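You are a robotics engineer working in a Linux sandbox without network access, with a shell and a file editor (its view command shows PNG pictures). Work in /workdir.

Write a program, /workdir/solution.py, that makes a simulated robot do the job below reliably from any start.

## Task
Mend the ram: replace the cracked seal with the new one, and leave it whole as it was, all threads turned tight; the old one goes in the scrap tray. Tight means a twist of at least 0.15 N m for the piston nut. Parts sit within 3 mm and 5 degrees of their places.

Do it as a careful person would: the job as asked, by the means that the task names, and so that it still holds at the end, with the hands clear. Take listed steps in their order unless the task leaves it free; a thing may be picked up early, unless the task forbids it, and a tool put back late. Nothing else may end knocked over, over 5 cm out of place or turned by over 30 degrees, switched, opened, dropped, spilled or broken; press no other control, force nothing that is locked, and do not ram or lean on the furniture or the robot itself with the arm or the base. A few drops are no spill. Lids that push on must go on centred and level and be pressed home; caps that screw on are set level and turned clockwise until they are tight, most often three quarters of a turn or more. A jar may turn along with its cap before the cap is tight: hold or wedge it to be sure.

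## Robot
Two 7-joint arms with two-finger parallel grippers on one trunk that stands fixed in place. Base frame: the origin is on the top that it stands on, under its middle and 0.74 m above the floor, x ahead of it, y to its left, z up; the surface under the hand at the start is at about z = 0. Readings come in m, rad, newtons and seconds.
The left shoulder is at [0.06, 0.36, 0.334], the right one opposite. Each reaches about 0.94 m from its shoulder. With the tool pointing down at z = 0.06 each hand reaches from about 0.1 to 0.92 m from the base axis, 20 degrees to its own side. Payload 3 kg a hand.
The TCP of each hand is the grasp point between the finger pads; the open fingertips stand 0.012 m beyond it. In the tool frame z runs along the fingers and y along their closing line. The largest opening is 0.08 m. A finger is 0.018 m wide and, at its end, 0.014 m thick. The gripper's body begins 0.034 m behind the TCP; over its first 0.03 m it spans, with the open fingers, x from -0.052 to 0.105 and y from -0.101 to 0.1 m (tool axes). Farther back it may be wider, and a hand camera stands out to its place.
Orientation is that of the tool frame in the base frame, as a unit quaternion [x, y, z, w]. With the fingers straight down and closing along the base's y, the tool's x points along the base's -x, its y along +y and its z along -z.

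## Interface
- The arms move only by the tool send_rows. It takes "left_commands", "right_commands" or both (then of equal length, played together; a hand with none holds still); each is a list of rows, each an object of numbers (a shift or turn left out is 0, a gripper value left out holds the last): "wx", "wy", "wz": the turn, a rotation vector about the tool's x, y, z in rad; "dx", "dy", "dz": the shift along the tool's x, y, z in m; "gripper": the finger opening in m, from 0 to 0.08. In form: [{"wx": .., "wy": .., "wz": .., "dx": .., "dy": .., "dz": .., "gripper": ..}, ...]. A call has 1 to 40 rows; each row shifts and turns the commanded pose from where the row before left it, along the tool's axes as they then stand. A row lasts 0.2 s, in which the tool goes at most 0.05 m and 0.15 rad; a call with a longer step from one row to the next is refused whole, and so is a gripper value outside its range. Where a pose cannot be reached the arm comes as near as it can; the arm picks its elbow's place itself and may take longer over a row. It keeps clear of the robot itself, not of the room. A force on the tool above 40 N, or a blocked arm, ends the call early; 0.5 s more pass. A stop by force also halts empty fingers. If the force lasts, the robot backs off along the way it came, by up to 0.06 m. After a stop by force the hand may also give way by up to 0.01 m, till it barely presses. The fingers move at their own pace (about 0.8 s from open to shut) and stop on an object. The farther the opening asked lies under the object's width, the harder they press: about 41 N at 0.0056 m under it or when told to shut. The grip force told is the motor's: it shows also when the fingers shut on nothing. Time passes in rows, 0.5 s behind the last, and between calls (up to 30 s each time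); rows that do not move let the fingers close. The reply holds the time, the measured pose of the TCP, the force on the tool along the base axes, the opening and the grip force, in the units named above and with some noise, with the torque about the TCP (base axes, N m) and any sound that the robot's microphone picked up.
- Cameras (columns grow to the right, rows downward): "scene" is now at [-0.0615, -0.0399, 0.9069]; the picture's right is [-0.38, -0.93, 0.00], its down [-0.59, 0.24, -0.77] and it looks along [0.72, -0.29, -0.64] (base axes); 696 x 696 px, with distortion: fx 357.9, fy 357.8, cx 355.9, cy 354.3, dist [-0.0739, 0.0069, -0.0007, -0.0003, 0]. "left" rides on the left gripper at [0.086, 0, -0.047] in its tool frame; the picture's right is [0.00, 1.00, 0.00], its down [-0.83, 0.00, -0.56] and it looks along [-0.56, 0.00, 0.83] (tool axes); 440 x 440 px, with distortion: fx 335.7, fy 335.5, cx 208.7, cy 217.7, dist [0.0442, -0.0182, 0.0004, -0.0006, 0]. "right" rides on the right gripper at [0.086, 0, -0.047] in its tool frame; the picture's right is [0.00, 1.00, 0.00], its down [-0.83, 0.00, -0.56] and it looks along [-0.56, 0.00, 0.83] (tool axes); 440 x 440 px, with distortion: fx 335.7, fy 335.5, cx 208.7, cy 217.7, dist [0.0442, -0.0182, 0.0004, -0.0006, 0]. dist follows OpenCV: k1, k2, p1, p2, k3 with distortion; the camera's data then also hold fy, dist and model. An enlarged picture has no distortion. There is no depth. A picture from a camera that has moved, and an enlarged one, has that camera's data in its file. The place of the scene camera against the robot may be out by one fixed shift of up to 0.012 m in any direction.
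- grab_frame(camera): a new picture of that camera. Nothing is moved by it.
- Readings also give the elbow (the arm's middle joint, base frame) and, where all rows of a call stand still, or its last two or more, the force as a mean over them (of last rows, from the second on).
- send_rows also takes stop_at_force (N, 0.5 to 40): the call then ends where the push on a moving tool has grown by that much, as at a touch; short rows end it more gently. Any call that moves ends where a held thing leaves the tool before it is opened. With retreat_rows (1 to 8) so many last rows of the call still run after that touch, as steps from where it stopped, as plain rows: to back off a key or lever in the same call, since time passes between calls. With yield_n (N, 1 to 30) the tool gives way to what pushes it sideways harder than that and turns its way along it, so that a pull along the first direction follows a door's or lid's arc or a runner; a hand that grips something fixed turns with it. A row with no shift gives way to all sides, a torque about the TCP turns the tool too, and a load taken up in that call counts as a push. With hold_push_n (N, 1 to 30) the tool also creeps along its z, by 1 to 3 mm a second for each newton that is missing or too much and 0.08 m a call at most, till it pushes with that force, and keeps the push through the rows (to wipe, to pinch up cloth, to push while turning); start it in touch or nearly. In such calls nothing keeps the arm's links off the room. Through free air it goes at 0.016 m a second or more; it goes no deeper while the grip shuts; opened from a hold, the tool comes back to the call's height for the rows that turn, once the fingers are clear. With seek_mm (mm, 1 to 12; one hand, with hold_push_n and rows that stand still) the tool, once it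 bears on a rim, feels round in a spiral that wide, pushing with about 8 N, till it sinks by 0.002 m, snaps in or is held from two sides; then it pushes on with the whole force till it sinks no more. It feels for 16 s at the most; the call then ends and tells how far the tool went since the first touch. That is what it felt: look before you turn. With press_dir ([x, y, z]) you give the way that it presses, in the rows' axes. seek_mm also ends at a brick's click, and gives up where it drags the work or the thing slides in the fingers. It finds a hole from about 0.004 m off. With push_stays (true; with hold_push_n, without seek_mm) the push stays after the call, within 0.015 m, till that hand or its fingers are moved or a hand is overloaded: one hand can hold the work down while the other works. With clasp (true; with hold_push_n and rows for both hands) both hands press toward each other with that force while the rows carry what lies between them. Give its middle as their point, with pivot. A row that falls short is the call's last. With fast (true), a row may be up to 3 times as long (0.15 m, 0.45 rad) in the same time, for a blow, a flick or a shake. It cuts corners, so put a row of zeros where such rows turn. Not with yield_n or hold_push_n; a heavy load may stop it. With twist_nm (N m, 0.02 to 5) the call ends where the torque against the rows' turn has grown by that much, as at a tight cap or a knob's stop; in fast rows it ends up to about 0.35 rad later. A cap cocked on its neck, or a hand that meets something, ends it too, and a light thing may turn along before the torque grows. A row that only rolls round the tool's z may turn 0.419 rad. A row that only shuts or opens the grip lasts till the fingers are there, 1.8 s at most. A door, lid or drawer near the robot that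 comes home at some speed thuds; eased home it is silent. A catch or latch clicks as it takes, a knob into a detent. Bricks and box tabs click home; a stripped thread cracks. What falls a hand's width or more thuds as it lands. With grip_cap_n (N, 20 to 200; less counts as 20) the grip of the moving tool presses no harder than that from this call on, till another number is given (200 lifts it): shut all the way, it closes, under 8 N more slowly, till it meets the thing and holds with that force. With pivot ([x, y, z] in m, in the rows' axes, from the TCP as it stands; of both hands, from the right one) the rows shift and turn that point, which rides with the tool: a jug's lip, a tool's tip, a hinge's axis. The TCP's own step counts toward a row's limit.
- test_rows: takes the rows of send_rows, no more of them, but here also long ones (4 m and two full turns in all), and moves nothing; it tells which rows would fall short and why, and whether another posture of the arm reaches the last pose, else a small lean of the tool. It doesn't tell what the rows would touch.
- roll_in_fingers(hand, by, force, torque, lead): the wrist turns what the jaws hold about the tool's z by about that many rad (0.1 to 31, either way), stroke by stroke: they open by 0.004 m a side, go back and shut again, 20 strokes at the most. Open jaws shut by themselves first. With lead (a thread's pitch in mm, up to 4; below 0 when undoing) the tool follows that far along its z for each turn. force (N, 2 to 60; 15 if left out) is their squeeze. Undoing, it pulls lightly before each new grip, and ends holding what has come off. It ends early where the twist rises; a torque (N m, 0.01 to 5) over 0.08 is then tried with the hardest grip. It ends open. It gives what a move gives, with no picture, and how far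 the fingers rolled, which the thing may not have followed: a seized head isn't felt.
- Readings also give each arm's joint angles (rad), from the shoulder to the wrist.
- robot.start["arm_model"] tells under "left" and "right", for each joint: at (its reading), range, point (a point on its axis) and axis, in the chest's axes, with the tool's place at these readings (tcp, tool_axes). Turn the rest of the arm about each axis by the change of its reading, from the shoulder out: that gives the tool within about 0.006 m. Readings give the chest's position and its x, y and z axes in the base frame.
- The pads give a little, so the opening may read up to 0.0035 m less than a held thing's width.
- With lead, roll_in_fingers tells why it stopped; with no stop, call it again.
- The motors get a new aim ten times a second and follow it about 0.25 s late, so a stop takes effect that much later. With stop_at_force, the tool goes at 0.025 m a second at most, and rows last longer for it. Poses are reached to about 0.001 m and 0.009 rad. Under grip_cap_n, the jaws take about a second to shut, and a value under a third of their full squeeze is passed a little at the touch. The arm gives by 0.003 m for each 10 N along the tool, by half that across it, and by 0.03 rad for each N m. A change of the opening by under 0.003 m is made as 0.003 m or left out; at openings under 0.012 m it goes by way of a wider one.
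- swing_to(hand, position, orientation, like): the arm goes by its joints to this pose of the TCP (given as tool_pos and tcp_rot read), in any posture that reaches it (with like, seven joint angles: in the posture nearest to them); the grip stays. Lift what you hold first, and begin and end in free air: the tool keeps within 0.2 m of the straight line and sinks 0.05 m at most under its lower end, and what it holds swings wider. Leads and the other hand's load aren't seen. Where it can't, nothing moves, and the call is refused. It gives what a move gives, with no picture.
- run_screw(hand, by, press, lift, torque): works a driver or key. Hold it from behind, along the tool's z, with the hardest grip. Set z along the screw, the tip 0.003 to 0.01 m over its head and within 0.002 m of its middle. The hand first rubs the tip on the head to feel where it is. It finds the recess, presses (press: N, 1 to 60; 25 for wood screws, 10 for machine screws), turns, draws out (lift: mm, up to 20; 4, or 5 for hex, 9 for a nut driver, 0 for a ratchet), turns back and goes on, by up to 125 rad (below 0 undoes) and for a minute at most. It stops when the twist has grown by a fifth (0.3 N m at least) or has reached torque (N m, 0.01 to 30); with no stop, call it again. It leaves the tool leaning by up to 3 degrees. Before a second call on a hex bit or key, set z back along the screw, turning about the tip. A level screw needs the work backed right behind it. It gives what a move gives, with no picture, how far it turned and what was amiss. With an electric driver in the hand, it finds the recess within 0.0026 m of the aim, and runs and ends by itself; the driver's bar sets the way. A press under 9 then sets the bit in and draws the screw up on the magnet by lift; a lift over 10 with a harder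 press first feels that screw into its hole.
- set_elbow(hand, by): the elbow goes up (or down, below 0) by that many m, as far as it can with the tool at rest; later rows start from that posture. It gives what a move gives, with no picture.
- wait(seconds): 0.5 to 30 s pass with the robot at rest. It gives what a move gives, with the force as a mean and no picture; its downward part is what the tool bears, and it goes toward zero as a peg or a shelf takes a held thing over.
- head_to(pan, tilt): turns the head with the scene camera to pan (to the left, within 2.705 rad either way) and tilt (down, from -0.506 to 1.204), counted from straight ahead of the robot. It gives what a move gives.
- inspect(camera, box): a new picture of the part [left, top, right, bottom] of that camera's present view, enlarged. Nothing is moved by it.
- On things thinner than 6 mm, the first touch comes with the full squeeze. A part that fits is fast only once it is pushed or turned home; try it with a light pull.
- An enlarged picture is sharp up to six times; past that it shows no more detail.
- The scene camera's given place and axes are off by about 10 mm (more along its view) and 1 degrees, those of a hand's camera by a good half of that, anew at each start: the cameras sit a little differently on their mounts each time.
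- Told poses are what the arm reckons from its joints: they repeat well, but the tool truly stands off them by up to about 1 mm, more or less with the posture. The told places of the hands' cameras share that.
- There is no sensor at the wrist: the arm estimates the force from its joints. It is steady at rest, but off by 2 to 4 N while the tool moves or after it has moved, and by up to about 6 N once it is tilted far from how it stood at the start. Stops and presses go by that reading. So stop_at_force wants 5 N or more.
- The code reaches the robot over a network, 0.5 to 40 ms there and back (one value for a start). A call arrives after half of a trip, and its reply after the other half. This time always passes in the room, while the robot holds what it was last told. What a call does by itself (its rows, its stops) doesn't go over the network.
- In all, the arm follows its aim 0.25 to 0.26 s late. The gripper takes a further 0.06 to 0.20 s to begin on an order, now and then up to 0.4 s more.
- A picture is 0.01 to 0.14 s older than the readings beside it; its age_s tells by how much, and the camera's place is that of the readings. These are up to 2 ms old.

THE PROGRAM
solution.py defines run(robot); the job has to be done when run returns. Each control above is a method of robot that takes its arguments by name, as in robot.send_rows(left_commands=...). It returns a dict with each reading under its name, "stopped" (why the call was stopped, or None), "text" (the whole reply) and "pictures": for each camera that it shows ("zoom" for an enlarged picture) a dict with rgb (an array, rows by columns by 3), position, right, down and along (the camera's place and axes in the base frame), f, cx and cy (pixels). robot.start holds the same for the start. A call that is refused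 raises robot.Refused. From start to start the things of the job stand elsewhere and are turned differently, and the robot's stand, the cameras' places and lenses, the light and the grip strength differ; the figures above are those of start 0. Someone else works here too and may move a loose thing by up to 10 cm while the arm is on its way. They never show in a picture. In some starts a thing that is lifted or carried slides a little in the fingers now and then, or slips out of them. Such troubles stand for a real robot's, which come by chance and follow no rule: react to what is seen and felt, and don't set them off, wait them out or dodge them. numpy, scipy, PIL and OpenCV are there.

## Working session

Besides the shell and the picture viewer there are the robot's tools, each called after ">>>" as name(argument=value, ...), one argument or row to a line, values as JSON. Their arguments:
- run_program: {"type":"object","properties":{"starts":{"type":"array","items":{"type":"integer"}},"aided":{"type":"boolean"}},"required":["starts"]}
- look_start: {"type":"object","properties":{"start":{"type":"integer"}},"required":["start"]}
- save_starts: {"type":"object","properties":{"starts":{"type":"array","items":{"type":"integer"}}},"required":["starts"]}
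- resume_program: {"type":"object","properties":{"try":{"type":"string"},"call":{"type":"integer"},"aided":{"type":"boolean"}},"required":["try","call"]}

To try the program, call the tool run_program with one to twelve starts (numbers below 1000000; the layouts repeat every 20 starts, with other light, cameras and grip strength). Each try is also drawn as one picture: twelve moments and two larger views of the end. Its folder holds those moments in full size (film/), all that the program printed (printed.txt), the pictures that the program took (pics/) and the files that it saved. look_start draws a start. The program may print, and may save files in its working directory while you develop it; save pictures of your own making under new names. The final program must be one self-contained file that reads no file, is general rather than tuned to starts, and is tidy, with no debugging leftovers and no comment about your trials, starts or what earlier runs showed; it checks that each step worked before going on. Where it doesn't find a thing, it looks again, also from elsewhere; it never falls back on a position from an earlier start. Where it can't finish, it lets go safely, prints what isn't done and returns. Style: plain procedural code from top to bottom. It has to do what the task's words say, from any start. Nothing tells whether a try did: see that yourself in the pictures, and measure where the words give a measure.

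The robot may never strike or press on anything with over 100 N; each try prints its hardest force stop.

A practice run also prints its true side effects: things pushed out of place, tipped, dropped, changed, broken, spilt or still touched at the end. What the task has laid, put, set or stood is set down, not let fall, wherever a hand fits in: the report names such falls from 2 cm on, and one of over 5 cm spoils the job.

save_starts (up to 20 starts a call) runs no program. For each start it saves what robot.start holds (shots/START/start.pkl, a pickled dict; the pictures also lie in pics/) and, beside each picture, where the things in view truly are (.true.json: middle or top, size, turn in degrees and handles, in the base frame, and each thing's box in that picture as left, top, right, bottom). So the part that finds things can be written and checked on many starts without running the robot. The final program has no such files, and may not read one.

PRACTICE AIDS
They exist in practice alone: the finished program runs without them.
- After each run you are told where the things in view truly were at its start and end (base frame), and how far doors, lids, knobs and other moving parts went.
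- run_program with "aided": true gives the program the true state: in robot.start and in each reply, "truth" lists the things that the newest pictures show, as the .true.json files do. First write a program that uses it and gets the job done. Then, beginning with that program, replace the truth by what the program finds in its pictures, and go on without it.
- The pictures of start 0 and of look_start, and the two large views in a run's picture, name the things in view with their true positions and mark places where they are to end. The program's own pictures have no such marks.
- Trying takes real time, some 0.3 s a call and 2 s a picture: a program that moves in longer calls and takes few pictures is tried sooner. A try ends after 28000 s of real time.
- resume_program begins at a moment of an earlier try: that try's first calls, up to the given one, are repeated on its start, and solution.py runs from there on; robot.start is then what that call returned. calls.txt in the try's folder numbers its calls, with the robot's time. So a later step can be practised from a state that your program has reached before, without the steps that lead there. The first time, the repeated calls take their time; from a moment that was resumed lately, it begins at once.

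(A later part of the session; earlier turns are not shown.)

```bash
cd /workdir && cat dev/src/50_find.py
```

```text
# ---------------------------------------------------------------- finding the ram and what stands round it

def ram_outline():
    edges = [oblong(0.075, 0.055, 0.012, 10), rim(0.0049, ROD_TOP, 16)]
    edges += [rim(0.0083, 0.0144, 12, bolt) for bolt in BOLTS]
    edges += [oblong(0.04, 0.0116, 0.038, 5, (0, side)) for side in (-0.0144, 0.0144)]
    edges += [rim(PARTS[name]['outer'], PARTS[name]['seat'] + PARTS[name]['height'], 24)
              for name in ('thick washer', 'buffer ring', 'piston plate') if name in STATE['on rod']]
    return np.concatenate(edges)


def patch(xs, ys, z=0.0):
    return np.array([(x, y, z) for x in xs for y in ys])


def looks_of(name):
    """A thing's outline, its patches of colour (with the share that has to show), and the turn
    after which it looks the same."""
    if name == 'ram':
        return ram_outline(), [('blue', patch((-0.052, -0.025, 0, 0.025, 0.052), (-0.042, 0.042), 0.012), 0.45)], np.pi
    if name == 'tray':
        walls = np.concatenate([oblong(0.066, 0.051, height, 5)[:, 0] for height in (0.002, 0.031)])
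        return oblong(0.0695, 0.0545, 0.032, 12), [('red', walls, 0.45)], np.pi
    if name == 'block':
        outline = [oblong(0.04, 0.04, 0.01, 8), rim(0.015, 0.016, 16), oblong(0.0254, 0.005, 0.01, 6, (0, -0.034))]
        return np.concatenate(outline), [('steel', patch((-0.02, -0.01, 0, 0.01, 0.02), (-0.034,), 0.01), 0.15),
                                         ('wood', patch((-0.02, 0, 0.02), (-0.06, -0.015, 0.01, 0.03), 0.01), 0.55)], 2 * np.pi
    if name == 'leaflet':
        upright = np.zeros(3), turned((np.pi / 2 - SHEET_LEAN, 0, 0))
        outline = [oblong(0.21, SHEET_HEIGHT / 2, 0, 25, (0, SHEET_HEIGHT / 2)), oblong(0.047, 0.036, 0, 5, (0.141, 0.049))]
        across = np.linspace(-0.18, 0.18, 7)
        return placed(np.concatenate(outline), upright), [
            ('wood', patch(across, (-0.02,)), 0.45), ('steel', patch(across, (0.02, 0.1, 0.2, 0.27)) @ upright[1].T, 0.6),
            ('dark', patch((0.108, 0.14, 0.172), (0.025, 0.073)) @ upright[1].T, 0.6)], 2 * np.pi
    return oblong(0.115, 0.03, 0.05, 8), [('orange', patch(np.linspace(-0.09, 0.09, 7), (0,), 0.06), 0.25)], np.pi


def sight(view, name, pose, reach, turn):
    """Finds a thing near a pose; tells how well it matches and its pose."""
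    ram = name == 'ram'
    choices = [(grid_round(pose[0] + UP * rise, reach, 0.002), turned(UP * yaw) @ pose[1])
               for rise in ((-0.01, 0, 0.01) if ram else (0,)) for yaw in np.linspace(-turn, turn, 2 * int(turn / 0.04) + 1)]
    return match([view], looks_of(name), lambda pose: solids_of(name, pose) + stack_solids(pose) * ram, choices, 0.003,
                 (0.01, 0.01, 0.01 * ram, 0.02 * ram, 0.02 * ram, 0.1), bench_solids((name, 'mast') + ('stack',) * ram))


def bench_spots(view, step):
    spots = grid_round(np.array([0.3, 0, 0]), 0.95, step)
    return spots[in_frame(view, project(view, spots)) & (np.linalg.norm(spots, axis=1) < 1.25)]


def spot(view, name):
    """Finds a thing anywhere in reach in a picture from the head, or None."""
    outline, patches, period = looks_of(name)
    spots, choices = bench_spots(view, 0.008), []
    for colour, _, _ in patches[:2]:
        spots = spots[colour_shares(view, colour, grid_round(UP * 0.02, 0.048, 0.012), spots) > 0.005]
    if name in ('block', 'tube'):
        away = np.linalg.norm(spots - FIXED['ram'][0], axis=1)
        spots = spots[away < 0.5 if name == 'block' else away > 0.25]
    spots = spots[in_sight(eye_of(view)[0], spots + UP * 0.02, bench_solids((name, 'stack', 'mast'))) | (name == 'tube')]
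    for axes in turned(UP * np.arange(0, period, 0.07)[:, None]):
        choices.append((spots[(spots - FIXED['ram'][0]) @ axes[:, 1] > 0] if name == 'leaflet' else spots, axes))
    best = 0.55, None
    for pose in best_poses([view], outline, patches, choices, 0.008, 4, 0.03):
        if name == 'tube':
            return pose
        best = best_of([best, sight(view if name == 'leaflet' else close_up(pose[0] + UP * 0.04, 0.15, view), name, pose, 0.02, 0.12)])
        if best[0] > 0.82 and name != 'leaflet':
            break
    return best[1]


def calibrate(views, ram, known):
    """Finds how a camera sits on its mount from its views of the ram, which stands level on the bench.

    known is how far the given pose of the ram may be off. Tells the ram's pose, or None.
    """
    camera, middle = views[0]['camera'], UP * 0.1
    ram = ram[0] * (1, 1, 0), turned(UP * bearing(ram[1][:, 0]))
    sightings = [(view, *sight(view, 'ram', ram, 0.04, 0.05)) for view in views]
    spread = np.array([0.005, 0.005, 0.008, 0.008, 0.008, 0.008, known, known, 0.0004, 5 * known])
    effects, misses = [np.diag(1 / spread)], [np.r_[-MOUNT[camera], np.zeros(4)] / spread]
    for view, quality, pose in sightings:
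        if quality > 0.65:
            eye, axes = eye_of(view)
            seen = pose[0] + pose[1] @ middle
            effect = np.zeros((6, 10))
            effect[:3, :3] = effect[3:, 3:6] = axes
            effect[:3, 3:6], effect[:3, 6:9], effect[5, 9] = np.cross(axes.T, seen - eye).T, -LEVEL, -1
            noise = np.array([0.0005, 0.0005, 0.0004, 0.002, 0.002, 0.001])
            effects.append(effect / noise[:, None])
            misses.append(np.r_[ram[0] + middle - seen, turn_of(ram[1] @ pose[1].T)] / noise)
    if len(effects) - 1 < min(3, len(views)):
        return None
    change = np.linalg.lstsq(np.vstack(effects), np.concatenate(misses), rcond=None)[0]
    MOUNT[camera] = MOUNT[camera] + change[:6]
    return ram[0] + change[6:9] * (1, 1, 0), turned(UP * change[9]) @ ram[1]


# ---------------------------------------------------------------- finding the parts

def lie_of(axes):
    return 'upright' if axes[2, 2] > 0.15 else 'upside down' if axes[2, 2] < -0.4 else 'on its side'


def side_outline(name, eye):
    """What an eye sees of a part on its side. Of the nut only the upper flat and the flange's edge
    are bright; the rest mirrors the bench."""
    top, outer, bore = PARTS[name]['height'] / 2, PARTS[name]['outer'], PARTS[name]['bore']
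    edges = [rim(bore, np.copysign(top, eye[2]), 16)] * bool(abs(unit(eye)[2]) > 0.3)
    if name == NUT:
        flat = polygon([(-NUT_FLATS / 2, y, z) for y, z in ((0.0056, top), (-0.0056, top), (-0.0056, -0.005), (0.0056, -0.005))], 7)
        return np.concatenate(edges + [flat[:14], flat[21:], rim(outer, -top, 72)[29:44], rim(outer, 0.0016 - top, 72)[31:42]])
    edges += [rim(outer, height, 36)[np.arange(-6, 7)] for height in (top, -top)]
    edges += [[((0, side, height), UP) for side in (outer, -outer) for height in np.linspace(-0.7, 0.7, int(1000 * top)) * top]]
    return placed(np.concatenate(edges), (np.zeros(3), turned(UP * bearing(eye))))


def part_looks(name, lie='upright'):
    part = PARTS[name]
    top, outer, bore = part['height'] / 2, part['outer'], part['bore']
    if lie == 'on its side':
        arc = -width_of(name) / 2 * heading(np.linspace(-1, 1, 5) * (0.3 if name == NUT else 1))
        return lambda eye: side_outline(name, eye), [(part['colour'], np.concatenate([arc + UP * z * top for z in (-0.5, 0, 0.5)]), 0.3)]
    if name != NUT:
        edges = [rim(radius, height, count) for radius, count in ((outer, 40), (bore, 24)) for height in (top - 0.0005, 0.0005 - top)]
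    elif lie == 'upright':
        edges = [hexagon(top, 5), rim(bore, top, 16), rim(outer, 0.0012 - top, 24), rim(bore, -top, 16)]
    else:
        edges = [hexagon(top, 2), rim(outer, 0.0002 - top, 32), rim(bore, -top, 16)]
    return np.concatenate(edges), [(part['colour'], rim((width_of(name) / 2 + bore) / 2, top, 16)[:, 0], 0.3)]


def match_part(views, name, choices, slack, spread, solids):
    """Finds a part among some choices of pose. That a flat ring stands on its edge takes more to believe."""
    results = []
    for lie in sorted({lie_of(axes) for _, axes in choices}):
        rolls = lie == 'on its side'
        yaws = circle_of(24)[:4 if name == NUT and not rolls else 1]
        alike = [(places, axes @ turned(UP * yaw)) for places, axes in choices if lie_of(axes) == lie for yaw in yaws]
        free = (*spread[:2], min(spread[2], 0.002), 0.02, 0.02, 0.2) if rolls else (*spread, 0.2 * (name == NUT))
        quality, pose = match(views, part_looks(name, lie), lambda pose: part_solids(name, pose), alike, slack, free, solids)
        results.append((quality - 0.12 * (rolls and PARTS[name]['height'] < PARTS[name]['outer']), pose))
    return best_of(results)


def depth_of(name, axes):
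    """How far a part reaches below its middle."""
    half, outer, sine = PARTS[name]['height'] / 2, PARTS[name]['outer'], np.sin(tilt_of(axes))
    return max(outer * sine + half * axes[2, 2], width_of(name) / 2 * sine - half * axes[2, 2])


def leanings(tilts, count):
    return [facing(heading(azimuth) * np.sin(tilt) + UP * np.cos(tilt)) for tilt in np.radians(tilts) for azimuth in circle_of(count)]


def find_flat(views, name, middle, reach, face=LEVEL):
    """Finds a part that lies level at a known height."""
    choices = [(grid_round(middle, reach, 0.001), face)]
    return match_part(views, name, choices, 0.0015, (0.003, 0.003, 0.0003, 0, 0), bench_solids((name, 'mast')))


def lies_of(name, raised):
    """How a part may lie, on the bench or on top of something: pairs of its middle's height and its axes."""
    flat, leaning = [LEVEL], leanings((12, 23, 35, 55), 12) + leanings((75,), 24) * (PARTS[name]['height'] < PARTS[name]['outer'])
    if name == NUT:
        flat, leaning = flat + [FLIP], leanings((15, 32, 148, 165), 8)
    rolling = [turned(UP * azimuth) @ turned((0, np.radians(103 if name == NUT else 90), 0)) for azimuth in circle_of(36)]
    lies = [*itertools.product((0.018, 0.031, 0.038) if raised else (0, 0.005, 0.011), flat), *itertools.product((0.011 * raised,), leaning + rolling)]
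    return [(round(floor + depth_of(name, axes), 4), axes) for floor, axes in lies]


def find_lying(views, name, middle, reach):
    """Finds a part round a place, however it lies."""
    step, half = max(0.0015, 1.2 / pixels_per_metre(views[0], middle), reach / 70), PARTS[name]['height'] / 2
    spots, solids = grid_round(middle * (1, 1, 0), reach, step), bench_solids((name, 'mast'))
    spots = spots[colour_shares(views[0], PARTS[name]['colour'], grid_round(UP * 2 * half, PARTS[name]['outer'] + 0.01, 0.004), spots) > 0.02]
    spots = spots[room_for(spots[:, None], 0.0, feet()) > -0.003]
    core = -ROOMY if goes_on_hub(name) else half - 0.006
    best = 0.0, None
    for raised in (False, True)[:2 if reach < 0.1 else 1]:
        if best[0] < 0.88:
            lies = lies_of(name, raised)
            free = {height: spots[room_for(spots[:, None] + UP * height, core, solids) > 0] for height in dict(lies)}
            quality, pose = match_part(views, name, [(free[height] + UP * height, axes) for height, axes in lies],
                                       1.5 * step, (0.005, 0.005, 0.004, 0.2, 0.2), solids)
            best = best_of([best, (quality - 0.04 * raised, pose)])
    quality, pose = best
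    if pose is not None:
        eye = eye_of(views[0])[0]
        place = eye + (pose[0] - eye) * (half - eye[2]) / (pose[0][2] - eye[2])
        level = best_of([find_flat(views, name, place, 0.006, face) for face in (LEVEL, FLIP)[:2 if name == NUT else 1]])
        if level[0] > quality - 0.06:
            return level
    return quality, pose


def find_held(view, name, expected):
    """Finds a part between the fingers: where it was gripped, else slid along them, else turned about their closing line."""
    frame, results = pose_of(view['camera'])[1], []
    for reach, angles, doubt in ((0.002, (0,), 0.0), (0.009, (0,), 0.07), (0.009, (-0.5, -0.37, -0.24, -0.12, 0.12, 0.24, 0.37, 0.5), 0.14)):
        places = expected[0] + grid_round(np.zeros(3), reach, 0.001)[:, (0, 2, 1)] @ frame.T
        choices = [(places, turned(frame[:, 1] * angle) @ expected[1]) for angle in angles]
        quality, pose = match([view], part_looks(name), lambda pose: part_solids(name, pose), choices, 0.001,
                              (0.0015, 0.001, 0.0015, 0.005, 0.06 if any(angles) else 0.01, 0), stack_solids(FIXED['ram']), frame)
        results.append((quality - doubt, pose))
    return best_of(results)


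def find_nut(view, ram):
    """The nut's pose on its thread, or None."""
    seat = seated(NUT, ram)[0]
    places = np.concatenate([grid_round(seat + UP * rise, 0.002, 0.001) for rise in np.arange(0, 0.017, 0.002)])
    quality, pose = match_part([view], NUT, [(places, LEVEL)], 0.0015, (0.001, 0.001, 0.002, 0.03, 0.03),
                               [round_solid(ram, 0.03, ROD_TOP, 0.006, 0)])
    return pose if quality > 0.8 else None


def find_rod(view, screens=()):
    """The ram's pose as one near view from a hand has it."""
    ram = ARMS[view['camera']]['ram']
    pose, found, _ = fit([view], ram_outline(), lambda pose: solids_of('ram', pose) + stack_solids(pose), ram,
                         (0.0015, 0.0015, 0, 0, 0, 0.005), 0.003, screens)
    return pose if found > 0.5 and np.linalg.norm(pose[0] - ram[0]) < 0.004 else ram


def find_hub(view, name, screens):
    """The same from the hub of the piston body, down to the seat of a ring."""
    ram = find_rod(view, screens)
    outline = np.concatenate([rim(HUB_RADIUS, HUB_TOP, 32), rim(PARTS[name]['bore'], PARTS[name]['seat'], 32)])
    pose, found, seen = fit([view], outline, stack_solids, ram, (0.001, 0.001, 0, 0, 0, 0), 0.002, screens)
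    return pose if found > 0.6 and seen > 0.15 else ram


def viewpoints(hand, place, distances, leans, outline=None):
    """Poses from which the hand's camera looks at a place, as (cost, pose, joints), easiest first."""
    azimuths = circle_of(24)
    axes = np.concatenate([pointing(azimuths, lean) for lean in np.radians(leans) for _ in distances])
    away = np.tile(np.repeat(distances, len(azimuths)), len(leans))[:, None]
    eyes = place - away * (axes @ (-0.6, 0, 0.8))
    places, solids = eyes - axes @ (0.086, 0, -0.047), bench_solids()
    joints, cost = postures(hand, places, axes, 0.08, solids)
    if outline is not None:
        for k in np.flatnonzero(np.isfinite(cost)):
            cost[k] += 8 * (1 - in_sight(eyes[k], outline, solids).mean())
    return [(cost[k], (places[k], axes[k]), joints[k]) for k in np.argsort(cost) if np.isfinite(cost[k])]


def look_round(hand, choices, count, unlike):
    """Pictures from some of the viewpoints; unlike(pose, pose) tells how much a second one adds."""
    rest(OTHER[hand])
    views, taken, choices = [], [], list(choices)
    for _ in range(count + 4):
        if len(views) == count or not choices:
            break
        worth = [min([unlike(pose, other) for other in taken], default=0.0) - cost
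                 - 0.1 * np.abs(joints - joints_of(hand)).max() for cost, pose, joints in choices]
        _, pose, joints = choices.pop(int(np.argmax(worth)))
        if travel(hand, pose, joints):
            call('wait', seconds=0.5)
            views.append(picture(hand))
            taken.append(pose)
    return views


# ---------------------------------------------------------------- looking over the bench

def overview(pan=-0.3):
    for hand in OTHER:
        rest(hand)
    call('head_to', pan=pan, tilt=1.05)
    return picture('scene')


def find_ram():
    for pan in (-0.3, 0.2, -0.8):
        view = overview(pan)
        learn_wood(view, np.array([0.35, -0.1, 0]))
        ram = spot(view, 'ram')
        ram = ram and calibrate([close_up(ram[0], 0.3, view)], ram, 0.03)
        if ram:
            return ram
    raise Unfinished('the ram is not to be seen')


def map_bench():
    """Finds what stands round the ram, and where the bench is bare."""
    for pan in (-0.3, 0.2, -0.8):
        view = overview(pan)
        if pan == -0.3:
            spots = bench_spots(view, 0.025)
            STATE['bare'] = spots[colour_shares(view, 'wood', grid_round(np.zeros(3), 0.04, 0.008), spots) > 0.9]
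        for name in ('leaflet', 'tray', 'block', 'tube'):
            pose = spot(view, name) if pan == -0.3 or name not in FIXED else None
            if pose is not None:
                FIXED[name] = pose
        if all(name in FIXED for name in ('leaflet', 'tray')):
            return


def calibrate_hand(hand):
    ram = FIXED['ram']
    choices = viewpoints(hand, ram[0] + UP * 0.08, (0.25,), (48, 10))
    views = []
    for count in (4, 3):
        views += look_round(hand, choices[len(views):], count, lambda one, other: 1.5 * np.linalg.norm(turn_of(one[1].T @ other[1])))
        if views:
            learn_wood(views[0], ram[0])
            ARMS[hand]['ram'] = calibrate(views, ram, 0.03)
        if ARMS[hand]['ram']:
            return
    raise Unfinished(f"the {hand} hand's camera does not find the ram")


def survey():
    FIXED['ram'] = find_ram()
    map_bench()
    for hand in OTHER:
        calibrate_hand(hand)
        FIXED['ram'] = ARMS[hand]['ram']
    calibrate([close_up(FIXED['ram'][0], 0.3, overview())], FIXED['ram'], 0.0003)
    map_bench()
    search(NEW_SEAL, FIXED['ram'][0])


def views_of(place, distances, count):
    """Pictures of a place from different sides, by the hand that gets there best."""
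    outline = place + 0.025 * heading(circle_of(12)) + UP * 0.005
    choices = {hand: viewpoints(hand, place, distances, (48, 30, 10), outline) for hand in OTHER}
    for hand in sorted(OTHER, key=lambda hand: choices[hand][0][0] if choices[hand] else np.inf):
        views = look_round(hand, choices[hand], count, lambda one, other: 4 * min(0.7, np.linalg.norm((one[1] - other[1]) @ (-0.6, 0, 0.8))))
        if len(views) == count:
            break
    return views


def resting_arms():
    return feet() + [round_solid((ball, LEVEL), -radius, radius, radius, 0)
                     for hand in OTHER for ball, radius in zip(balls_at(hand, REST)[0], BALL_RADIUS)]


def look_closely(name, place):
    """Finds a part at about a place, from two sides; tells how well it matches and its pose."""
    views = views_of(place, (0.18, 0.26), 2)
    return find_lying(views, name, place, 0.05) if views else (0.0, None)


def find_askew(name):
    """The pose of a wide ring that hangs askew on the hub, or None."""
    views = views_of(FIXED['ram'][0] + UP * HUB_TOP, (0.18, 0.26), 2)
    if not views:
        return None
    ram = ARMS[views[0]['camera']]['ram']
    choices = [(seated(name, ram)[0] + UP * np.arange(0, 0.026, 0.002)[:, None], LEVEL)]
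    for axes in leanings((12, 22, 30, 38), 16):
        low_side = ram[0] + 0.006 * heading(bearing(axes[:, 2]))
        choices.append((np.concatenate([grid_round(low_side + UP * height, 0.0045, 0.0015) for height in (0.104, 0.106, 0.108)]), axes))
    quality, pose = match_part(views, name, choices, 0.002, (0.002, 0.002, 0.0015, 0.08, 0.08), stack_solids(ram))
    return pose if quality > 0.58 and (off_rod(pose[0]) > 0.003 or tilt_of(pose[1]) > 0.15) else None


def off_rod(place):
    return np.linalg.norm((place - FIXED['ram'][0])[:2])


def nearest_first(spots, place):
    return spots[np.argsort(np.linalg.norm(spots - place, axis=1))]


def on_bench(spots):
    return spots[np.linalg.norm(spots[:, None] - STATE['bare'], axis=2).min(1) < 0.15]


def changes(view, near):
    """Places where the head's view of the bench has changed since the work began and no known part lies;
    the nearest first, but those behind the rod last."""
    change = np.linalg.norm(cv2.GaussianBlur(view['colours'] - STATE.setdefault('first view', view['colours']), (0, 0), 1.5), axis=2)
    spots, eye = bench_spots(view, 0.011) + UP * 0.007, eye_of(view)[0]
    strength = sample(change, project(view, spots)[None])[0]
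    spots = on_bench(spots[np.argsort(-strength)[:(strength > 0.12).sum()]])
    spots = spots[in_sight(eye, spots, resting_arms())]
    for name, pose in LYING.items():
        spots = spots[np.linalg.norm(spots - pose[0], axis=1) > PARTS[name]['outer'] + 0.022]
    places, column = [], round_solid(FIXED['ram'], 0.07, ROD_TOP + 0.015, 0.04, 0)
    for free in (True, False):
        group, found = spots[in_sight(eye, spots, [column]) == free], []
        while len(group) and len(found) < 6:
            apart = np.linalg.norm(group - group[0], axis=1)
            found.append(group[apart < 0.05].mean(0))
            group = group[apart > 0.06]
        places += sorted(found, key=lambda place: np.linalg.norm(place - near))
    return places


def sightings(name, near):
    """Places where a part may lie, from a place outward: as the head sees the bright new seal, then as the hands see things."""
    if name == NEW_SEAL:
        view, found = overview(), []
        for tile in nearest_first(on_bench(grid_round(near, 0.8, 0.26)), near):
            if not any(quality > 0.88 for quality, _ in found):
                found.append(find_lying([close_up(tile, 0.22, view)], name, tile, 0.2))
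        yield from [pose[0] for quality, pose in sorted(found, key=lambda sighting: -sighting[0])[:3] if quality > 0.55]
    yield near
    for tile in nearest_first(on_bench(grid_round(near, 1.1, 0.22)), near):
        views = views_of(tile, (0.35,), 1) if tile[0] > -0.05 else []
        quality, pose = find_lying(views, name, tile, 0.2) if views else (0.0, None)
        if quality > 0.65:
            yield pose[0]


def search(name, near):
    """Looks for a part all over the bench and notes how it lies; a lesser match will do where something has turned up."""
    LYING.pop(name, None)
    near = near * (1, 1, 0)
    for places, enough in ((changes(overview(), near), 0.65), (sightings(name, near), 0.72)):
        best = 0.0, None
        for place in places:
            best = best_of([best, look_closely(name, place)])
            if best[0] > 0.77:
                break
        if best[0] > enough:
            LYING[name] = best[1]
            return
    raise Unfinished(f'the {name} is not to be found')
```

```bash
cd /workdir && cat dev/src/40_see.py; cat dev/hooks.py dev/x_drop.py dev/mk.sh dev/lg.sh dev/ev.sh dev/ed.py dev/off.py
```

```text
# ---------------------------------------------------------------- pictures

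def picture(camera, box=None):
    """A new picture as log colours, with its camera and what of the hand is in the way."""
    reply = call('grab_frame', camera=camera) if box is None else call('inspect', camera=camera, box=box)
    return view_of(camera, next(iter(reply['pictures'].values())))


def view_of(camera, shot):
    colours = np.log(cv2.GaussianBlur(np.asarray(shot['rgb'], np.float32), (0, 0), 0.8) + 12)
    screens = [] if camera == 'scene' else finger_boxes(pose_of(camera), opening_of(camera) - 0.003)
    return dict(camera=camera, colours=colours, focal=np.array([shot['f'], shot.get('fy', shot['f'])]),
                centre=np.array([shot['cx'], shot['cy']]), lens=np.array(shot.get('dist', [0.0] * 5)),
                place=np.array(shot['position']), screens=screens, fields={},
                axes=turned(turn_of(np.column_stack([shot['right'], shot['down'], shot['along']]))))


def eye_of(view):
    """The camera's pose, corrected for how it sits on its mount."""
    mount = MOUNT[view['camera']]
    return view['place'] + view['axes'] @ mount[:3], view['axes'] @ turned(mount[3:])


def project(view, points):
    place, axes = eye_of(view)
    local = (points - place) @ axes
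    depth = np.maximum(local[..., 2], 0.01)
    x, y = np.clip(local[..., 0] / depth, -1.6, 1.6), np.clip(local[..., 1] / depth, -1.6, 1.6)
    k1, k2, p1, p2, _ = view['lens']
    square = x * x + y * y
    swell = 1 + square * (k1 + k2 * square)
    return np.stack([x * swell + 2 * p1 * x * y + p2 * (square + 2 * x * x),
                     y * swell + 2 * p2 * x * y + p1 * (square + 2 * y * y)], -1) * view['focal'] + view['centre']


def in_frame(view, pixels):
    return ((pixels > 3) & (pixels < len(view['colours']) - 4)).all(-1)


def sample(image, pixels):
    """Values of an image at pixels (two axes of them); zero outside."""
    return cv2.remap(image, np.ascontiguousarray(pixels, np.float32), None, cv2.INTER_LINEAR)


def pixels_per_metre(view, place):
    eye = eye_of(view)
    return view['focal'][0] / max((place - eye[0]) @ eye[1][:, 2], 0.05)


def close_up(place, radius, view):
    """An enlarged picture from the head of what lies round a place in a full one."""
    size = len(view['colours'])
    half = np.clip(radius * pixels_per_metre(view, place), size / 12, size / 2)
    middle = np.clip(project(view, place), half, size - half)
    return picture('scene', [int(value) for value in (*(middle - half), *(middle + half))])


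def in_sight(eye, points, solids):
    """Which points have nothing between them and a camera's place."""
    length = np.linalg.norm(eye - points, axis=-1)
    way, free = (eye - points) / length[:, None], np.ones(len(points), bool)
    for thing in solids:
        size = np.linalg.norm(thing['half'] + [thing['radius'], thing['radius'], 0])
        nearest = ((thing['middle'] - points) * way).sum(1)
        near = free & (np.linalg.norm(points + way * nearest[:, None] - thing['middle'], axis=1) < size)
        if near.any():
            steps = np.clip(nearest[near, None] + np.linspace(-size, size, 60), 0.001, length[near, None])
            free[near] = (distance(points[near, None] + steps[..., None] * way[near, None], thing) > -0.0004).all(1)
    return free


def tones(view, colours):
    """Redness, blueness and lightness of log colours, counted from those of the bench's wood."""
    red, green, blue = np.moveaxis(colours - WOOD[view['camera']], -1, 0)
    return red - green, blue - green, green


def has_colour(view, colour):
    """A picture that is 1 where the view has a colour."""
    if colour not in view['fields']:
        red, blue, light = tones(view, cv2.GaussianBlur(view['colours'], (0, 0), 0.8))
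        grey = (red < -0.1) & (red > -0.4) & (blue > 0.15) & (blue < 0.5)
        view['fields'][colour] = {
            'wood': (np.abs(red - 0.02) < 0.12) & (blue > -0.2) & (blue < 0.15) & (np.abs(light + 0.1) < 0.6),
            'blue': blue - red > 0.8, 'azure': (blue - red > 0.8) * np.where(blue + light > 0.5, 1, 0.4),
            'red': (red > 0.28) & (blue > 0.08),
            'orange': (red > 0.3) & (blue < 0.0),
            'brass': (red > -0.1) & (red < 0.3) & (blue < -0.08) | (red < -0.05) & (blue < 0.1) & (light > 0.15),
            'tan': (np.abs(red - 0.02) < 0.07) & (blue < -0.04) & (blue > -0.2) & (light > -0.6),
            'steel': grey, 'dark': (red < -0.1) & (blue > 0.15) & (light < -0.25), 'white': grey & (light > -0.15)}[colour].astype(np.float32)
    return view['fields'][colour]


def learn_wood(view, middle):
    spots = grid_round(middle, 0.3, 0.01)
    pixels = project(view, spots)
    colours = sample(view['colours'], pixels[None])[0][in_frame(view, pixels)]
    warmth = colours[:, 0] - colours[:, 2]
    low, high = np.percentile(warmth, (50, 90))
    WOOD[view['camera']] = np.median(colours[(warmth >= low) & (warmth <= high)], 0)


def grid_round(middle, radius, step):
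    ticks = np.arange(-round(radius / step), round(radius / step) + 1) * step
    spots = np.stack(np.broadcast_arrays(ticks[:, None], ticks[None], 0.0), -1).reshape(-1, 3)
    return middle + spots[np.linalg.norm(spots, axis=1) <= radius + 1e-9]


# ---------------------------------------------------------------- outlines, and laying them on pictures

def rim(radius, height, count, middle=(0, 0)):
    """An outline is an array of points, each with the edge's direction."""
    angles = circle_of(count)
    return np.stack([radius * heading(angles) + (*middle, height), heading(angles + np.pi / 2)], 1)


def polygon(corners, count):
    corners = np.array(corners, float)
    sides = np.roll(corners, -1, 0) - corners
    points = corners[:, None] + sides[:, None] * np.linspace(0.12, 0.88, count)[:, None]
    return np.stack([points, np.broadcast_to(unit(sides)[:, None], points.shape)], 2).reshape(-1, 2, 3)


def oblong(x, y, height, count, middle=(0, 0)):
    return polygon(np.array([(x, y, 0), (-x, y, 0), (-x, -y, 0), (x, -y, 0)]) + (*middle, height), count)


def hexagon(height, count):
    return polygon(NUT_FLATS / np.sqrt(3) * heading(circle_of(6) + np.pi / 6) + UP * height, count)


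def placed(outline, pose):
    return outline @ pose[1].T + [pose[0], (0, 0, 0)]


def outline_in(view, outline, pose):
    """An outline may be a function of where the camera stands, in the thing's own axes."""
    return outline((view['place'] - pose[0]) @ pose[1]) if callable(outline) else outline


def edge_field(view, blur):
    """How clearly, and which way, edges run at each pixel (as a doubled angle)."""
    if blur not in view['fields']:
        down, across = np.gradient(view['colours'], axis=(0, 1))
        xx, yy, xy = (across * across).sum(2), (down * down).sum(2), (across * down).sum(2)
        field = np.dstack([yy - xx, -2 * xy]) / (xx + yy + EDGE ** 2)[..., None]
        view['fields'][blur] = cv2.GaussianBlur(field, (0, 0), blur)
    return view['fields'][blur]


def edge_scores(view, outline, places, axes, slack):
    """For one turn and many places: how well an outline lies on edges, give or take some slack."""
    field = edge_field(view, round(max(0.6, 0.5 * slack * pixels_per_metre(view, places.mean(0))), 1))
    points, along = np.moveaxis(outline_in(view, outline, (places.mean(0), axes)) @ axes.T, 1, 0)
    scores = []
    for first in range(0, len(places), 4000):
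        spots = places[first:first + 4000, None] + points
        pixels = project(view, spots)
        x, y = np.moveaxis(unit(project(view, spots + 1e-3 * along) - pixels), -1, 0)
        found = sample(field, pixels)
        scores.append((found[..., 0] * (x * x - y * y) + found[..., 1] * 2 * x * y).mean(1))
    return np.concatenate(scores)


def colour_shares(view, colour, points, places):
    """For many places: the share of some points round each that show a colour; a few may be out of the frame."""
    shares = [[]]
    for first in range(0, len(places), 4000):
        pixels = project(view, places[first:first + 4000, None] + points)
        inside = in_frame(view, pixels)
        shares.append((sample(has_colour(view, colour), pixels) * inside).mean(1) / np.maximum(inside.mean(1), 0.65))
    return np.concatenate(shares)


def on_near_face(view, points, place, axes):
    """Points of a thing's top, turned with it; of its underside where that faces the camera."""
    return points * (1, 1, np.copysign(1, (view['place'] - place) @ axes[:, 2])) @ axes.T


def colour_scores(view, patches, places, axes):
    """A patch is a colour, points of a thing that show it, and the share of them that has to."""
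    return np.mean([colour_shares(view, colour, on_near_face(view, points, places[0], axes), places) for colour, points, _ in patches], 0)


def best_poses(views, outline, patches, choices, slack, count, apart):
    """The few poses, some way apart, that lay an outline and its colours best. A choice is (places, axes)."""
    ranked = []
    for places, axes in choices:
        for colour, points, share in patches:
            if len(places):
                places = places[colour_shares(views[0], colour, on_near_face(views[0], points, places[0], axes), places) > share]
        if len(places):
            scores = sum(edge_scores(view, outline, places, axes, slack) + 0.5 * colour_scores(view, patches, places, axes) for view in views)
            ranked += [(scores[k], (places[k], axes)) for k in np.argsort(-scores)[:20]]
    poses = []
    for _, pose in sorted(ranked, key=lambda entry: -entry[0]):
        if len(poses) < count and all(np.linalg.norm(pose[0] - other[0]) + 0.025 * np.linalg.norm(pose[1][:, 2] - other[1][:, 2]) > apart
                                      for other in poses):
            poses.append(pose)
    return poses


def match_edges(view, outline, reach):
    """For each point of an outline: the nearest clear edge across it, its normal and its strength."""
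    pixels = project(view, outline[:, 0])
    along = unit(project(view, outline[:, 0] + 1e-4 * outline[:, 1]) - pixels)
    normals = along[:, ::-1] * (1, -1)
    steps = np.arange(-reach - 1, reach + 1.01, 0.5)
    across = np.clip(pixels[:, None] + steps[:, None] * normals[:, None], 0, len(view['colours']) - 1)
    profile = sample(view['colours'], across)
    slope = np.linalg.norm(profile[:, 2:] - profile[:, :-2], axis=2)
    sideways = np.linalg.norm(sample(view['colours'], across + along[:, None] / 2) - sample(view['colours'], across - along[:, None] / 2), axis=2)
    peak = (slope[:, 1:-1] >= np.maximum(slope[:, :-2], slope[:, 2:])) & (slope[:, 1:-1] > 1.7 * sideways[:, 2:-2])
    index = np.argmax(peak * np.sqrt(np.minimum(slope[:, 1:-1], 6 * EDGE)) * np.exp(-(steps[2:-2] / reach) ** 2), 1)
    each = np.arange(len(index))
    before, strength, after = (slope[each, index + k] for k in range(3))
    offset = steps[index + 2] + np.clip(0.25 * (before - after) / np.minimum(before - 2 * strength + after, -1e-6), -0.5, 0.5)
    return pixels + offset[:, None] * normals, normals, strength * peak[each, index]


def fit(views, outline, body, pose, spread, slack, solids=(), frame=LEVEL):
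    """Lays an outline on the edges of some views, and tells the pose, the share of the outline in
    sight that found an edge, and the share in sight.

    body(pose) gives the solids of the thing itself; spread is how far the pose may be off (shift
    and turn, in the axes of frame); slack is how far away edges are sought at first. Of several
    views each may see the thing a little aside.
    """
    spread = np.r_[spread, np.full(3 * len(views), 0.0007 * (len(views) > 1))]
    free, change = np.flatnonzero(spread), np.zeros(len(spread))
    outlines = [outline_in(view, outline, pose) for view in views]

    def pose_with(change, k=None):
        aside = 0 if k is None else change[6 + 3 * k:9 + 3 * k]
        return pose[0] + frame @ change[:3] + aside, turned(frame @ change[3:6]) @ pose[1]

    def misses(change):
        return np.concatenate([((project(views[k], placed(outlines[k][seen], pose_with(change, k))[:, 0]) - targets) * normals).sum(1)
                               for k, seen, targets, normals, _, _ in matches])

    for share in (1, 0.7, 0.45, 0.25, 0, 0):
        matches = []
        for k, view in enumerate(views):
            edges = placed(outlines[k], pose_with(change, k))
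            seen = in_frame(view, project(view, edges[:, 0]))
            seen[seen] = in_sight(eye_of(view)[0], edges[seen, 0], [*body(pose_with(change, k)), *solids, *view['screens']])
            if seen.any():
                reach = max(2.0, round(max(share * slack, 0.0007) * pixels_per_metre(view, pose[0])))
                matches.append((k, seen, *match_edges(view, edges[seen], reach), np.full(seen.sum(), reach)))
        if not matches:
            return pose, 0.0, 0.0
        strength, reach = (np.concatenate([match[k] for match in matches]) for k in (4, 5))
        for _ in range(3):
            miss = misses(change)
            effect = np.column_stack([(misses(change + 1e-5 * np.eye(len(change))[k]) - miss) / 1e-5 for k in free])
            weight = np.minimum(strength / (2 * EDGE), 1) ** 2 / (1 + (3.5 * miss / reach) ** 2) / reach ** 2
            change[free] -= np.linalg.solve(effect.T @ (effect * weight[:, None]) + np.diag(spread[free] ** -2),
                                            effect.T @ (weight * miss) + change[free] / spread[free] ** 2)
    found = (np.abs(misses(change)) < 0.5 * reach) & (strength > 0.8 * EDGE)
    return pose_with(change), found.mean(), len(found) / sum(map(len, outlines))


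def best_of(results):
    return max(results, key=lambda result: result[0])


def match(views, looks, body, choices, slack, spread, solids, frame=LEVEL):
    """Finds a thing among some choices of pose; tells how well it matches (from 0 to 1) and its pose."""
    outline, patches = looks[:2]
    results = [(0.0, None)]
    for start in best_poses(views, outline, patches, choices, slack, 2 + 2 * len(views), 1.5 * slack):
        pose, found, seen = fit(views, outline, body, start, spread, 1.3 * slack, solids, frame)
        results.append((min(1, 3 * seen) * (found + colour_scores(views[0], patches, pose[0][None], pose[1])[0]) / 2, pose))
    return best_of(results)


# ======== development hooks
import pickle, builtins, time, traceback
np.set_printoptions(precision=4, suppress=True, linewidth=200)
DEV = dict(n=0, truth={}, t0=time.time())
def log(*a):
    with open('log.txt', 'a') as f: builtins.print(f"[{STATE.get('readings',{}).get('time',0):6.1f}]", *a, file=f)
def note(*a): log(*a)
_call = call
class TimeUp(Exception): pass
def call(control, **arguments):
    if time.time() - DEV['t0'] > DEV.get('limit', 3600): raise TimeUp()
    try: r = _call(control, **arguments)
    except STATE['robot'].Refused as e:
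        log('REFUSED', control, str(e)[:200]); raise
    DEV['calls'] = DEV.get('calls', 0) + 1
    for t in r.get('truth', []):
        if t['name'] in ('guide ring', 'backing ring') and 0.065 < t['centre'][2] < 0.083 and 'ram' in FIXED and np.linalg.norm(np.array(t['centre'][:2]) - FIXED['ram'][0][:2]) < 0.02: continue
        DEV['truth'][t['name']] = t
    DEV['last truth'] = r.get('truth', [])
    extra = ' | '.join(l for l in r['text'].split('\n') if l.startswith(('stopped', 'heard', 'fingers', 'strokes')) or 'short' in l)
    if control == 'roll_in_fingers':
        h = arguments['hand']; extra += f" p{pose_of(h)[0]} q7 {joints_of(h)[6]:.2f} op{opening_of(h)} " + true_of(NUT)
    if extra: log(f"   #{DEV['calls']} {control}: {extra[:330]}")
    return r
_view_of = view_of
def view_of(camera, shot):
    import sys
    DEV['n'] += 1; v = _view_of(camera, shot); f = sys._getframe(2); tag = f.f_code.co_name
    if tag in ('look_round', 'close_up'): tag = f.f_back.f_code.co_name
    tag = tag.strip('<>')
    v['n'] = DEV['n']
    pickle.dump(dict(pic=shot, cam=camera, r={k: x for k, x in STATE['readings'].items() if k != 'pictures'}, truth=DEV.get('last truth', []),
                     FIXED=FIXED, LYING=LYING, MOUNT=MOUNT, WOOD=WOOD, ARMS=ARMS, STATE={k: x for k, x in STATE.items() if k not in ('robot', 'readings', 'first view', 'random')}),
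                open(f"s{DEV['n']:03d}_{tag}.pkl", 'wb'))
    return v
def brief(x):
    if isinstance(x, (bool, np.bool_, str, int, type(None))): return str(x)
    if isinstance(x, (float, np.floating)): return f'{x:.4f}'
    if isinstance(x, np.ndarray): return str(x) if x.shape == (3,) else (f'tilt{np.degrees(tilt_of(x)):.0f}' if x.shape == (3, 3) else '')
    if isinstance(x, dict): return (f"<{x['hand']} c{x['cost']:.1f} az{np.degrees(bearing(x['pose'][1][:,0])):.0f} l{np.degrees(np.arccos(np.clip(-x['pose'][1][2,2],-1,1))):.0f} {x['pose'][0]}>" if 'away' in x else f"#{x['n']}" if 'n' in x else '')
    if isinstance(x, (list, tuple)): return '(' + ' '.join(brief(y) for y in x[:2]) + (f' ..{len(x)})' if len(x) > 2 else ')')
    return ''
def true_of(name):
    t = DEV['truth'].get(name)
    return f"TRUE {t['centre']} y{t['yaw']} t{t.get('tilt')}" if t and 'centre' in t else ''
DEV['depth'] = 0
def traced(name, enter=False):
    f = globals()[name]
    def g(*a, **k):
        if enter: log(' ' * DEV['depth'] + name, *[brief(x) for x in a], f"@{DEV.get('calls', 0)}")
        t = time.time(); DEV['depth'] += 1
        try: r = f(*a, **k)
        finally: DEV['depth'] -= 1
        part = [x for x in a if isinstance(x, str) and x in PARTS]; hand = [x for x in a if isinstance(x, str) and x in OTHER]
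        if hand and not part and ARMS[hand[0]]['holds']: part = [ARMS[hand[0]]['holds'][0]]
        rd = STATE['readings']
        log(' ' * DEV['depth'] + name, *([] if enter else [brief(x) for x in a[:3]]), '->', brief(r), true_of(part[0]) if part else '',
            f"p{pose_of(hand[0])[0]} op{opening_of(hand[0])} F{rd[hand[0] + '_contact_force']}" if hand else '', f'{time.time()-t:.0f}s' if time.time() - t > 3 else '')
        return r
    globals()[name] = g
for _n in ('swing', 'find_flat', 'find_lying', 'find_held', 'find_nut', 'close_on', 'bear_down', 'press_on', 'tighten', 'grip_nut', 'first_reached', 'set_down', 'spot', 'calibrate', 'tray_grip', 'thread_on', 'line_up', 'screw_tight', 'look_closely', 'find_askew', 'feel_for_nut'): traced(_n)
for _n in ('survey', 'strip', 'mount', 'scrap_old_seal', 'search', 'recover', 'shift', 'pick', 'park', 'put_on', 'pull_off', 'over_tray', 'drag'): traced(_n, True)
_travel = travel
def travel(hand, goal, joints):
    r = _travel(hand, goal, joints)
    if not r: log(' ' * DEV['depth'] + 'TRAVEL FAILED', hand, goal[0], joints, 'at', pose_of(hand)[0], joints_of(hand))
    return r
_run = run
def print(*a):
    import sys
    if sys.exc_info()[0] not in (None, Unfinished): log(traceback.format_exc()); builtins.print(traceback.format_exc()[-500:])
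    log(*a); builtins.print(*a)
def run(robot):
    _run(robot)
    log('END', f'{time.time()-DEV["t0"]:.0f}s real', DEV.get('calls'), 'calls', DEV['n'], 'pictures', f'{time.process_time():.0f}s cpu', __import__('resource').getrusage(0).ru_maxrss // 1024, 'MB')
import os, re
DEV['rng'] = np.random.default_rng(); DEV['limit'] = 9000
DEV['dropped'] = {}
_run_along = run_along
def run_along(hand, poses):
    load = ARMS[hand]['holds']
    if DEV.get('drop') and load and len(poses) > 5:
        key = load[0], OLD_SEAL in LYING and in_tray()
        if DEV['dropped'].get(key, 0) < 1 and DEV['rng'].random() < DEV['drop']:
            DEV['dropped'][key] = 1
            rows = rows_through(poses); k = int(DEV['rng'].integers(1, len(rows) - 1))
            rows = rows[:k + 3]; rows[k]['gripper'] = min(0.08, opening_of(hand) + 0.012)
            send(hand, rows); send(hand, [{'gripper': 0.0}]); log('DROP', load[0], 'at', poses[k][0], true_of(load[0]))
            return False
    return _run_along(hand, poses)
DEV['drop'] = 0.08
DEV['hub'] = set()
def hub_drop(hand, tag):
    load = ARMS[hand]['holds']
    if not load or (load[0], tag) in DEV['hub'] or off_rod(held_pose(hand)[0]) > 0.015: return False
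    DEV['hub'].add((load[0], tag))
    if DEV['rng'].random() > (0.35 if goes_on_hub(load[0]) else 0.6 if load[0] == NUT else 0.2): return False
    off = heading(np.array(DEV['rng'].uniform(0, 6.28))) * DEV['rng'].uniform(0.001, 0.011 if goes_on_hub(load[0]) else 0.004)
    move(hand, shifted(pose_of(hand), off)); send(hand, [{'gripper': min(0.08, opening_of(hand) + 0.012)}, {}, {}]); send(hand, [{'gripper': 0.0}])
    log('DROP over rod', load[0], off, true_of(load[0])); still_holds(hand)
    return True
_park, _line_up = park, line_up
def park(hand, then=None): return False if hub_drop(hand, 'off') else _park(hand, then)
def line_up(hand, name): return False if hub_drop(hand, 'on') else _line_up(hand, name)

_set_down = set_down
def set_down(way, floor=0.0):
    hand = way['hand']
    if floor and 'tray drop' not in DEV:
        DEV['tray drop'] = True
        if DEV['rng'].random() < 0.4:
            send(hand, [{'gripper': min(0.08, opening_of(hand) + 0.012)}, {}, {}]); send(hand, [{'gripper': 0.0}]); log('DROP over tray')
    return _set_down(way, floor)
#!/bin/bash
# mk.sh [final|dev] extra...
cd /workdir/dev; m=$1; shift
if [ $m = final ]; then cat src/*.py > ../solution.py; else cat src/*.py hooks.py "$@" > ../solution.py; fi
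python -m py_compile ../solution.py && wc -l ../solution.py; rm -rf ../__pycache__
#!/bin/bash
# lg.sh run from-regex [lines] [width]
awk -v p="$2" 'f||$0~p{f=1;print}' /workdir/runs/$1/log.txt | grep -v 'swing .*0.1153\|swing .*0.1154' | sed -e 's/; the commanded pose now.*//; s/the force on the tool changed by as much as was asked/force/; s/  */ /g' | head -${3:-60} | cut -c1-${4:-200}
#!/bin/bash
# ev.sh run : the events of a run
grep -E 'DROP|left the tool|recover .*->|search .*->|search ->|recover ->|look_closely|find_askew|feel_for_nut|drag [a-z]|Not done|shift [a-z]|press_on .*-> (-0.00[2-9]|0.00[2-9]|-?0.0[1-9])|put_on -> False|TRAVEL|REFUSED|pick -> None' /workdir/runs/$1/log.txt | sed -e 's/  */ /g; s/send_rows.*left the tool.*/NATURAL/; s/ p\[.*//; s/ [0-9]*s$//; s/\(\.[0-9][0-9][0-9]\)[0-9]/\1/g; s/\[ /[/g; s/TRAVEL FAILED.*/TF/' | grep -v 'search ->\|TF$' | cut -c1-${2:-150}
def sub(f,a,b,n=1):
    f='/workdir/dev/src/'+f if '/' not in f else f
    import glob
    f=glob.glob(f+'*')[0]
    s=open(f).read(); assert s.count(a)>=1,(f,a)
    assert n==0 or s.count(a)==1,('ambiguous',f,a)
    open(f,'w').write(s.replace(a,b))
"""offline helpers: load the sources, build a world from the truth"""
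import glob,json,pickle,time,sys
for f in sorted(glob.glob('/workdir/dev/src/*.py')): exec(compile(open(f).read(),f,'exec'))
STATE.update({'above':0.0,'kept free':[],'random':np.random.default_rng(0)})
np.set_printoptions(precision=3,suppress=True,linewidth=220)
def world(i):
    st=pickle.load(open(f'/workdir/shots/{i}/start.pkl','rb'))
    for h in OTHER: load_arm(h,st)
    d={}
    for c in ('scene','left','right'):
        for t in json.load(open(f'/workdir/shots/{i}/pics/000_{c}.true.json'))['things']: d[t['name']]=t
    FIXED.clear(); LYING.clear(); STATE['on rod']=[NUT]+RINGS+[OLD_SEAL]
    P=lambda t:(np.array(t.get('centre',t.get('top')))*[1,1,0],turned(UP*np.radians(t['yaw'])))
    FIXED['ram']=P(d['piston nut']); FIXED['tray']=P(d['ram scrap']); c,R=P(d['leaflet']); FIXED['leaflet']=(c-R@[0,0.0965,0],R)
    if 'seal block' in d: FIXED['block']=P(d['seal block'])
    LYING[NEW_SEAL]=(np.array(d['new seal']['centre']),LEVEL)
    return d

def shot(f,mount=False):
    """loads a saved picture as a view"""
    D=pickle.load(open(f,'rb')); STATE['readings']=D['r']
    if mount:
        MOUNT.update(D['MOUNT']); WOOD.update(D['WOOD']); FIXED.clear(); FIXED.update(D['FIXED']); LYING.clear(); LYING.update(D['LYING']); ARMS.update(D['ARMS']); STATE.update(D['STATE'])
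    v=view_of(D['cam'],D['pic']); v['rgb']=np.array(D['pic']['rgb']); v['truth']=D['truth']; v['file']=f; return v
def truth(i):
    d={}
    for f in sorted(glob.glob(f'/workdir/ds/{i}/s*.pkl')):
        for t in pickle.load(open(f,'rb'))['truth']: d[t['name']]=t
    return d
def TP(t,z=0): return np.array(t.get('centre',t.get('top')))*[1,1,z],turned(UP*np.radians(t['yaw']))
def draw(v,items,scale=2,box=None):
    im=cv2.resize(v['rgb'],None,fx=scale,fy=scale,interpolation=cv2.INTER_CUBIC)
    for k,it in enumerate(items):
        pts=it[:,0] if it.ndim==3 else it
        for p in project(v,pts): cv2.circle(im,tuple(int(round(x*16)) for x in (p+0.5)*scale-0.5),16,[(0,255,0),(255,0,255),(0,255,255),(255,255,0),(255,0,0)][k%5],-1,cv2.LINE_AA,4)
    if box is not None:
        c=((project(v,box[0])+0.5)*scale).astype(int); h=int(box[1]*pixels_per_metre(v,box[0])*scale)
        im=cv2.copyMakeBorder(im,h,h,h,h,cv2.BORDER_CONSTANT); c=np.clip(c,0,len(im)-2*h); im=im[c[1]:c[1]+2*h,c[0]:c[0]+2*h]
    return im
def sheet(ims,cols,size,out='/workdir/v/a.png'):
    rows=(len(ims)+cols-1)//cols; M=np.zeros((rows*size,cols*size,3),np.uint8)
    for k,im in enumerate(ims): M[k//cols*size:(k//cols+1)*size,k%cols*size:(k%cols+1)*size]=cv2.resize(im,(size,size),interpolation=cv2.INTER_AREA if len(im)>size else cv2.INTER_CUBIC)
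    cv2.imwrite(out,M[...,::-1])
def fresh():
    for c in ('scene','left','right'): MOUNT[c]=np.zeros(6)

def setup(i):
    world(i); LYING.clear(); M,F,W,P=pickle.load(open(f'/workdir/dev/cal{i}.pkl','rb')); MOUNT.update(M); FIXED.update(F); WOOD.update(W)
    v=shot(sorted(glob.glob(f'/workdir/ds/{i}/s*.pkl'))[0])
    for h in OTHER: ARMS[h]['ram']=P[h]
    spots=bench_spots(v,0.025); STATE['bare']=spots[colour_shares(v,'wood',grid_round(np.zeros(3),0.04,0.008),spots)>0.9]
    LYING[NEW_SEAL]=pickle.load(open(f'/workdir/dev/seal{i}.pkl','rb')); STATE['hand']={}
    return v
def deg(w): return '%s %.1f az%.0f l%.0f'%(w['hand'][0],w['cost'],np.degrees(bearing(w['pose'][1][:,0])),np.degrees(np.arccos(-w['pose'][1][2,2])))
```

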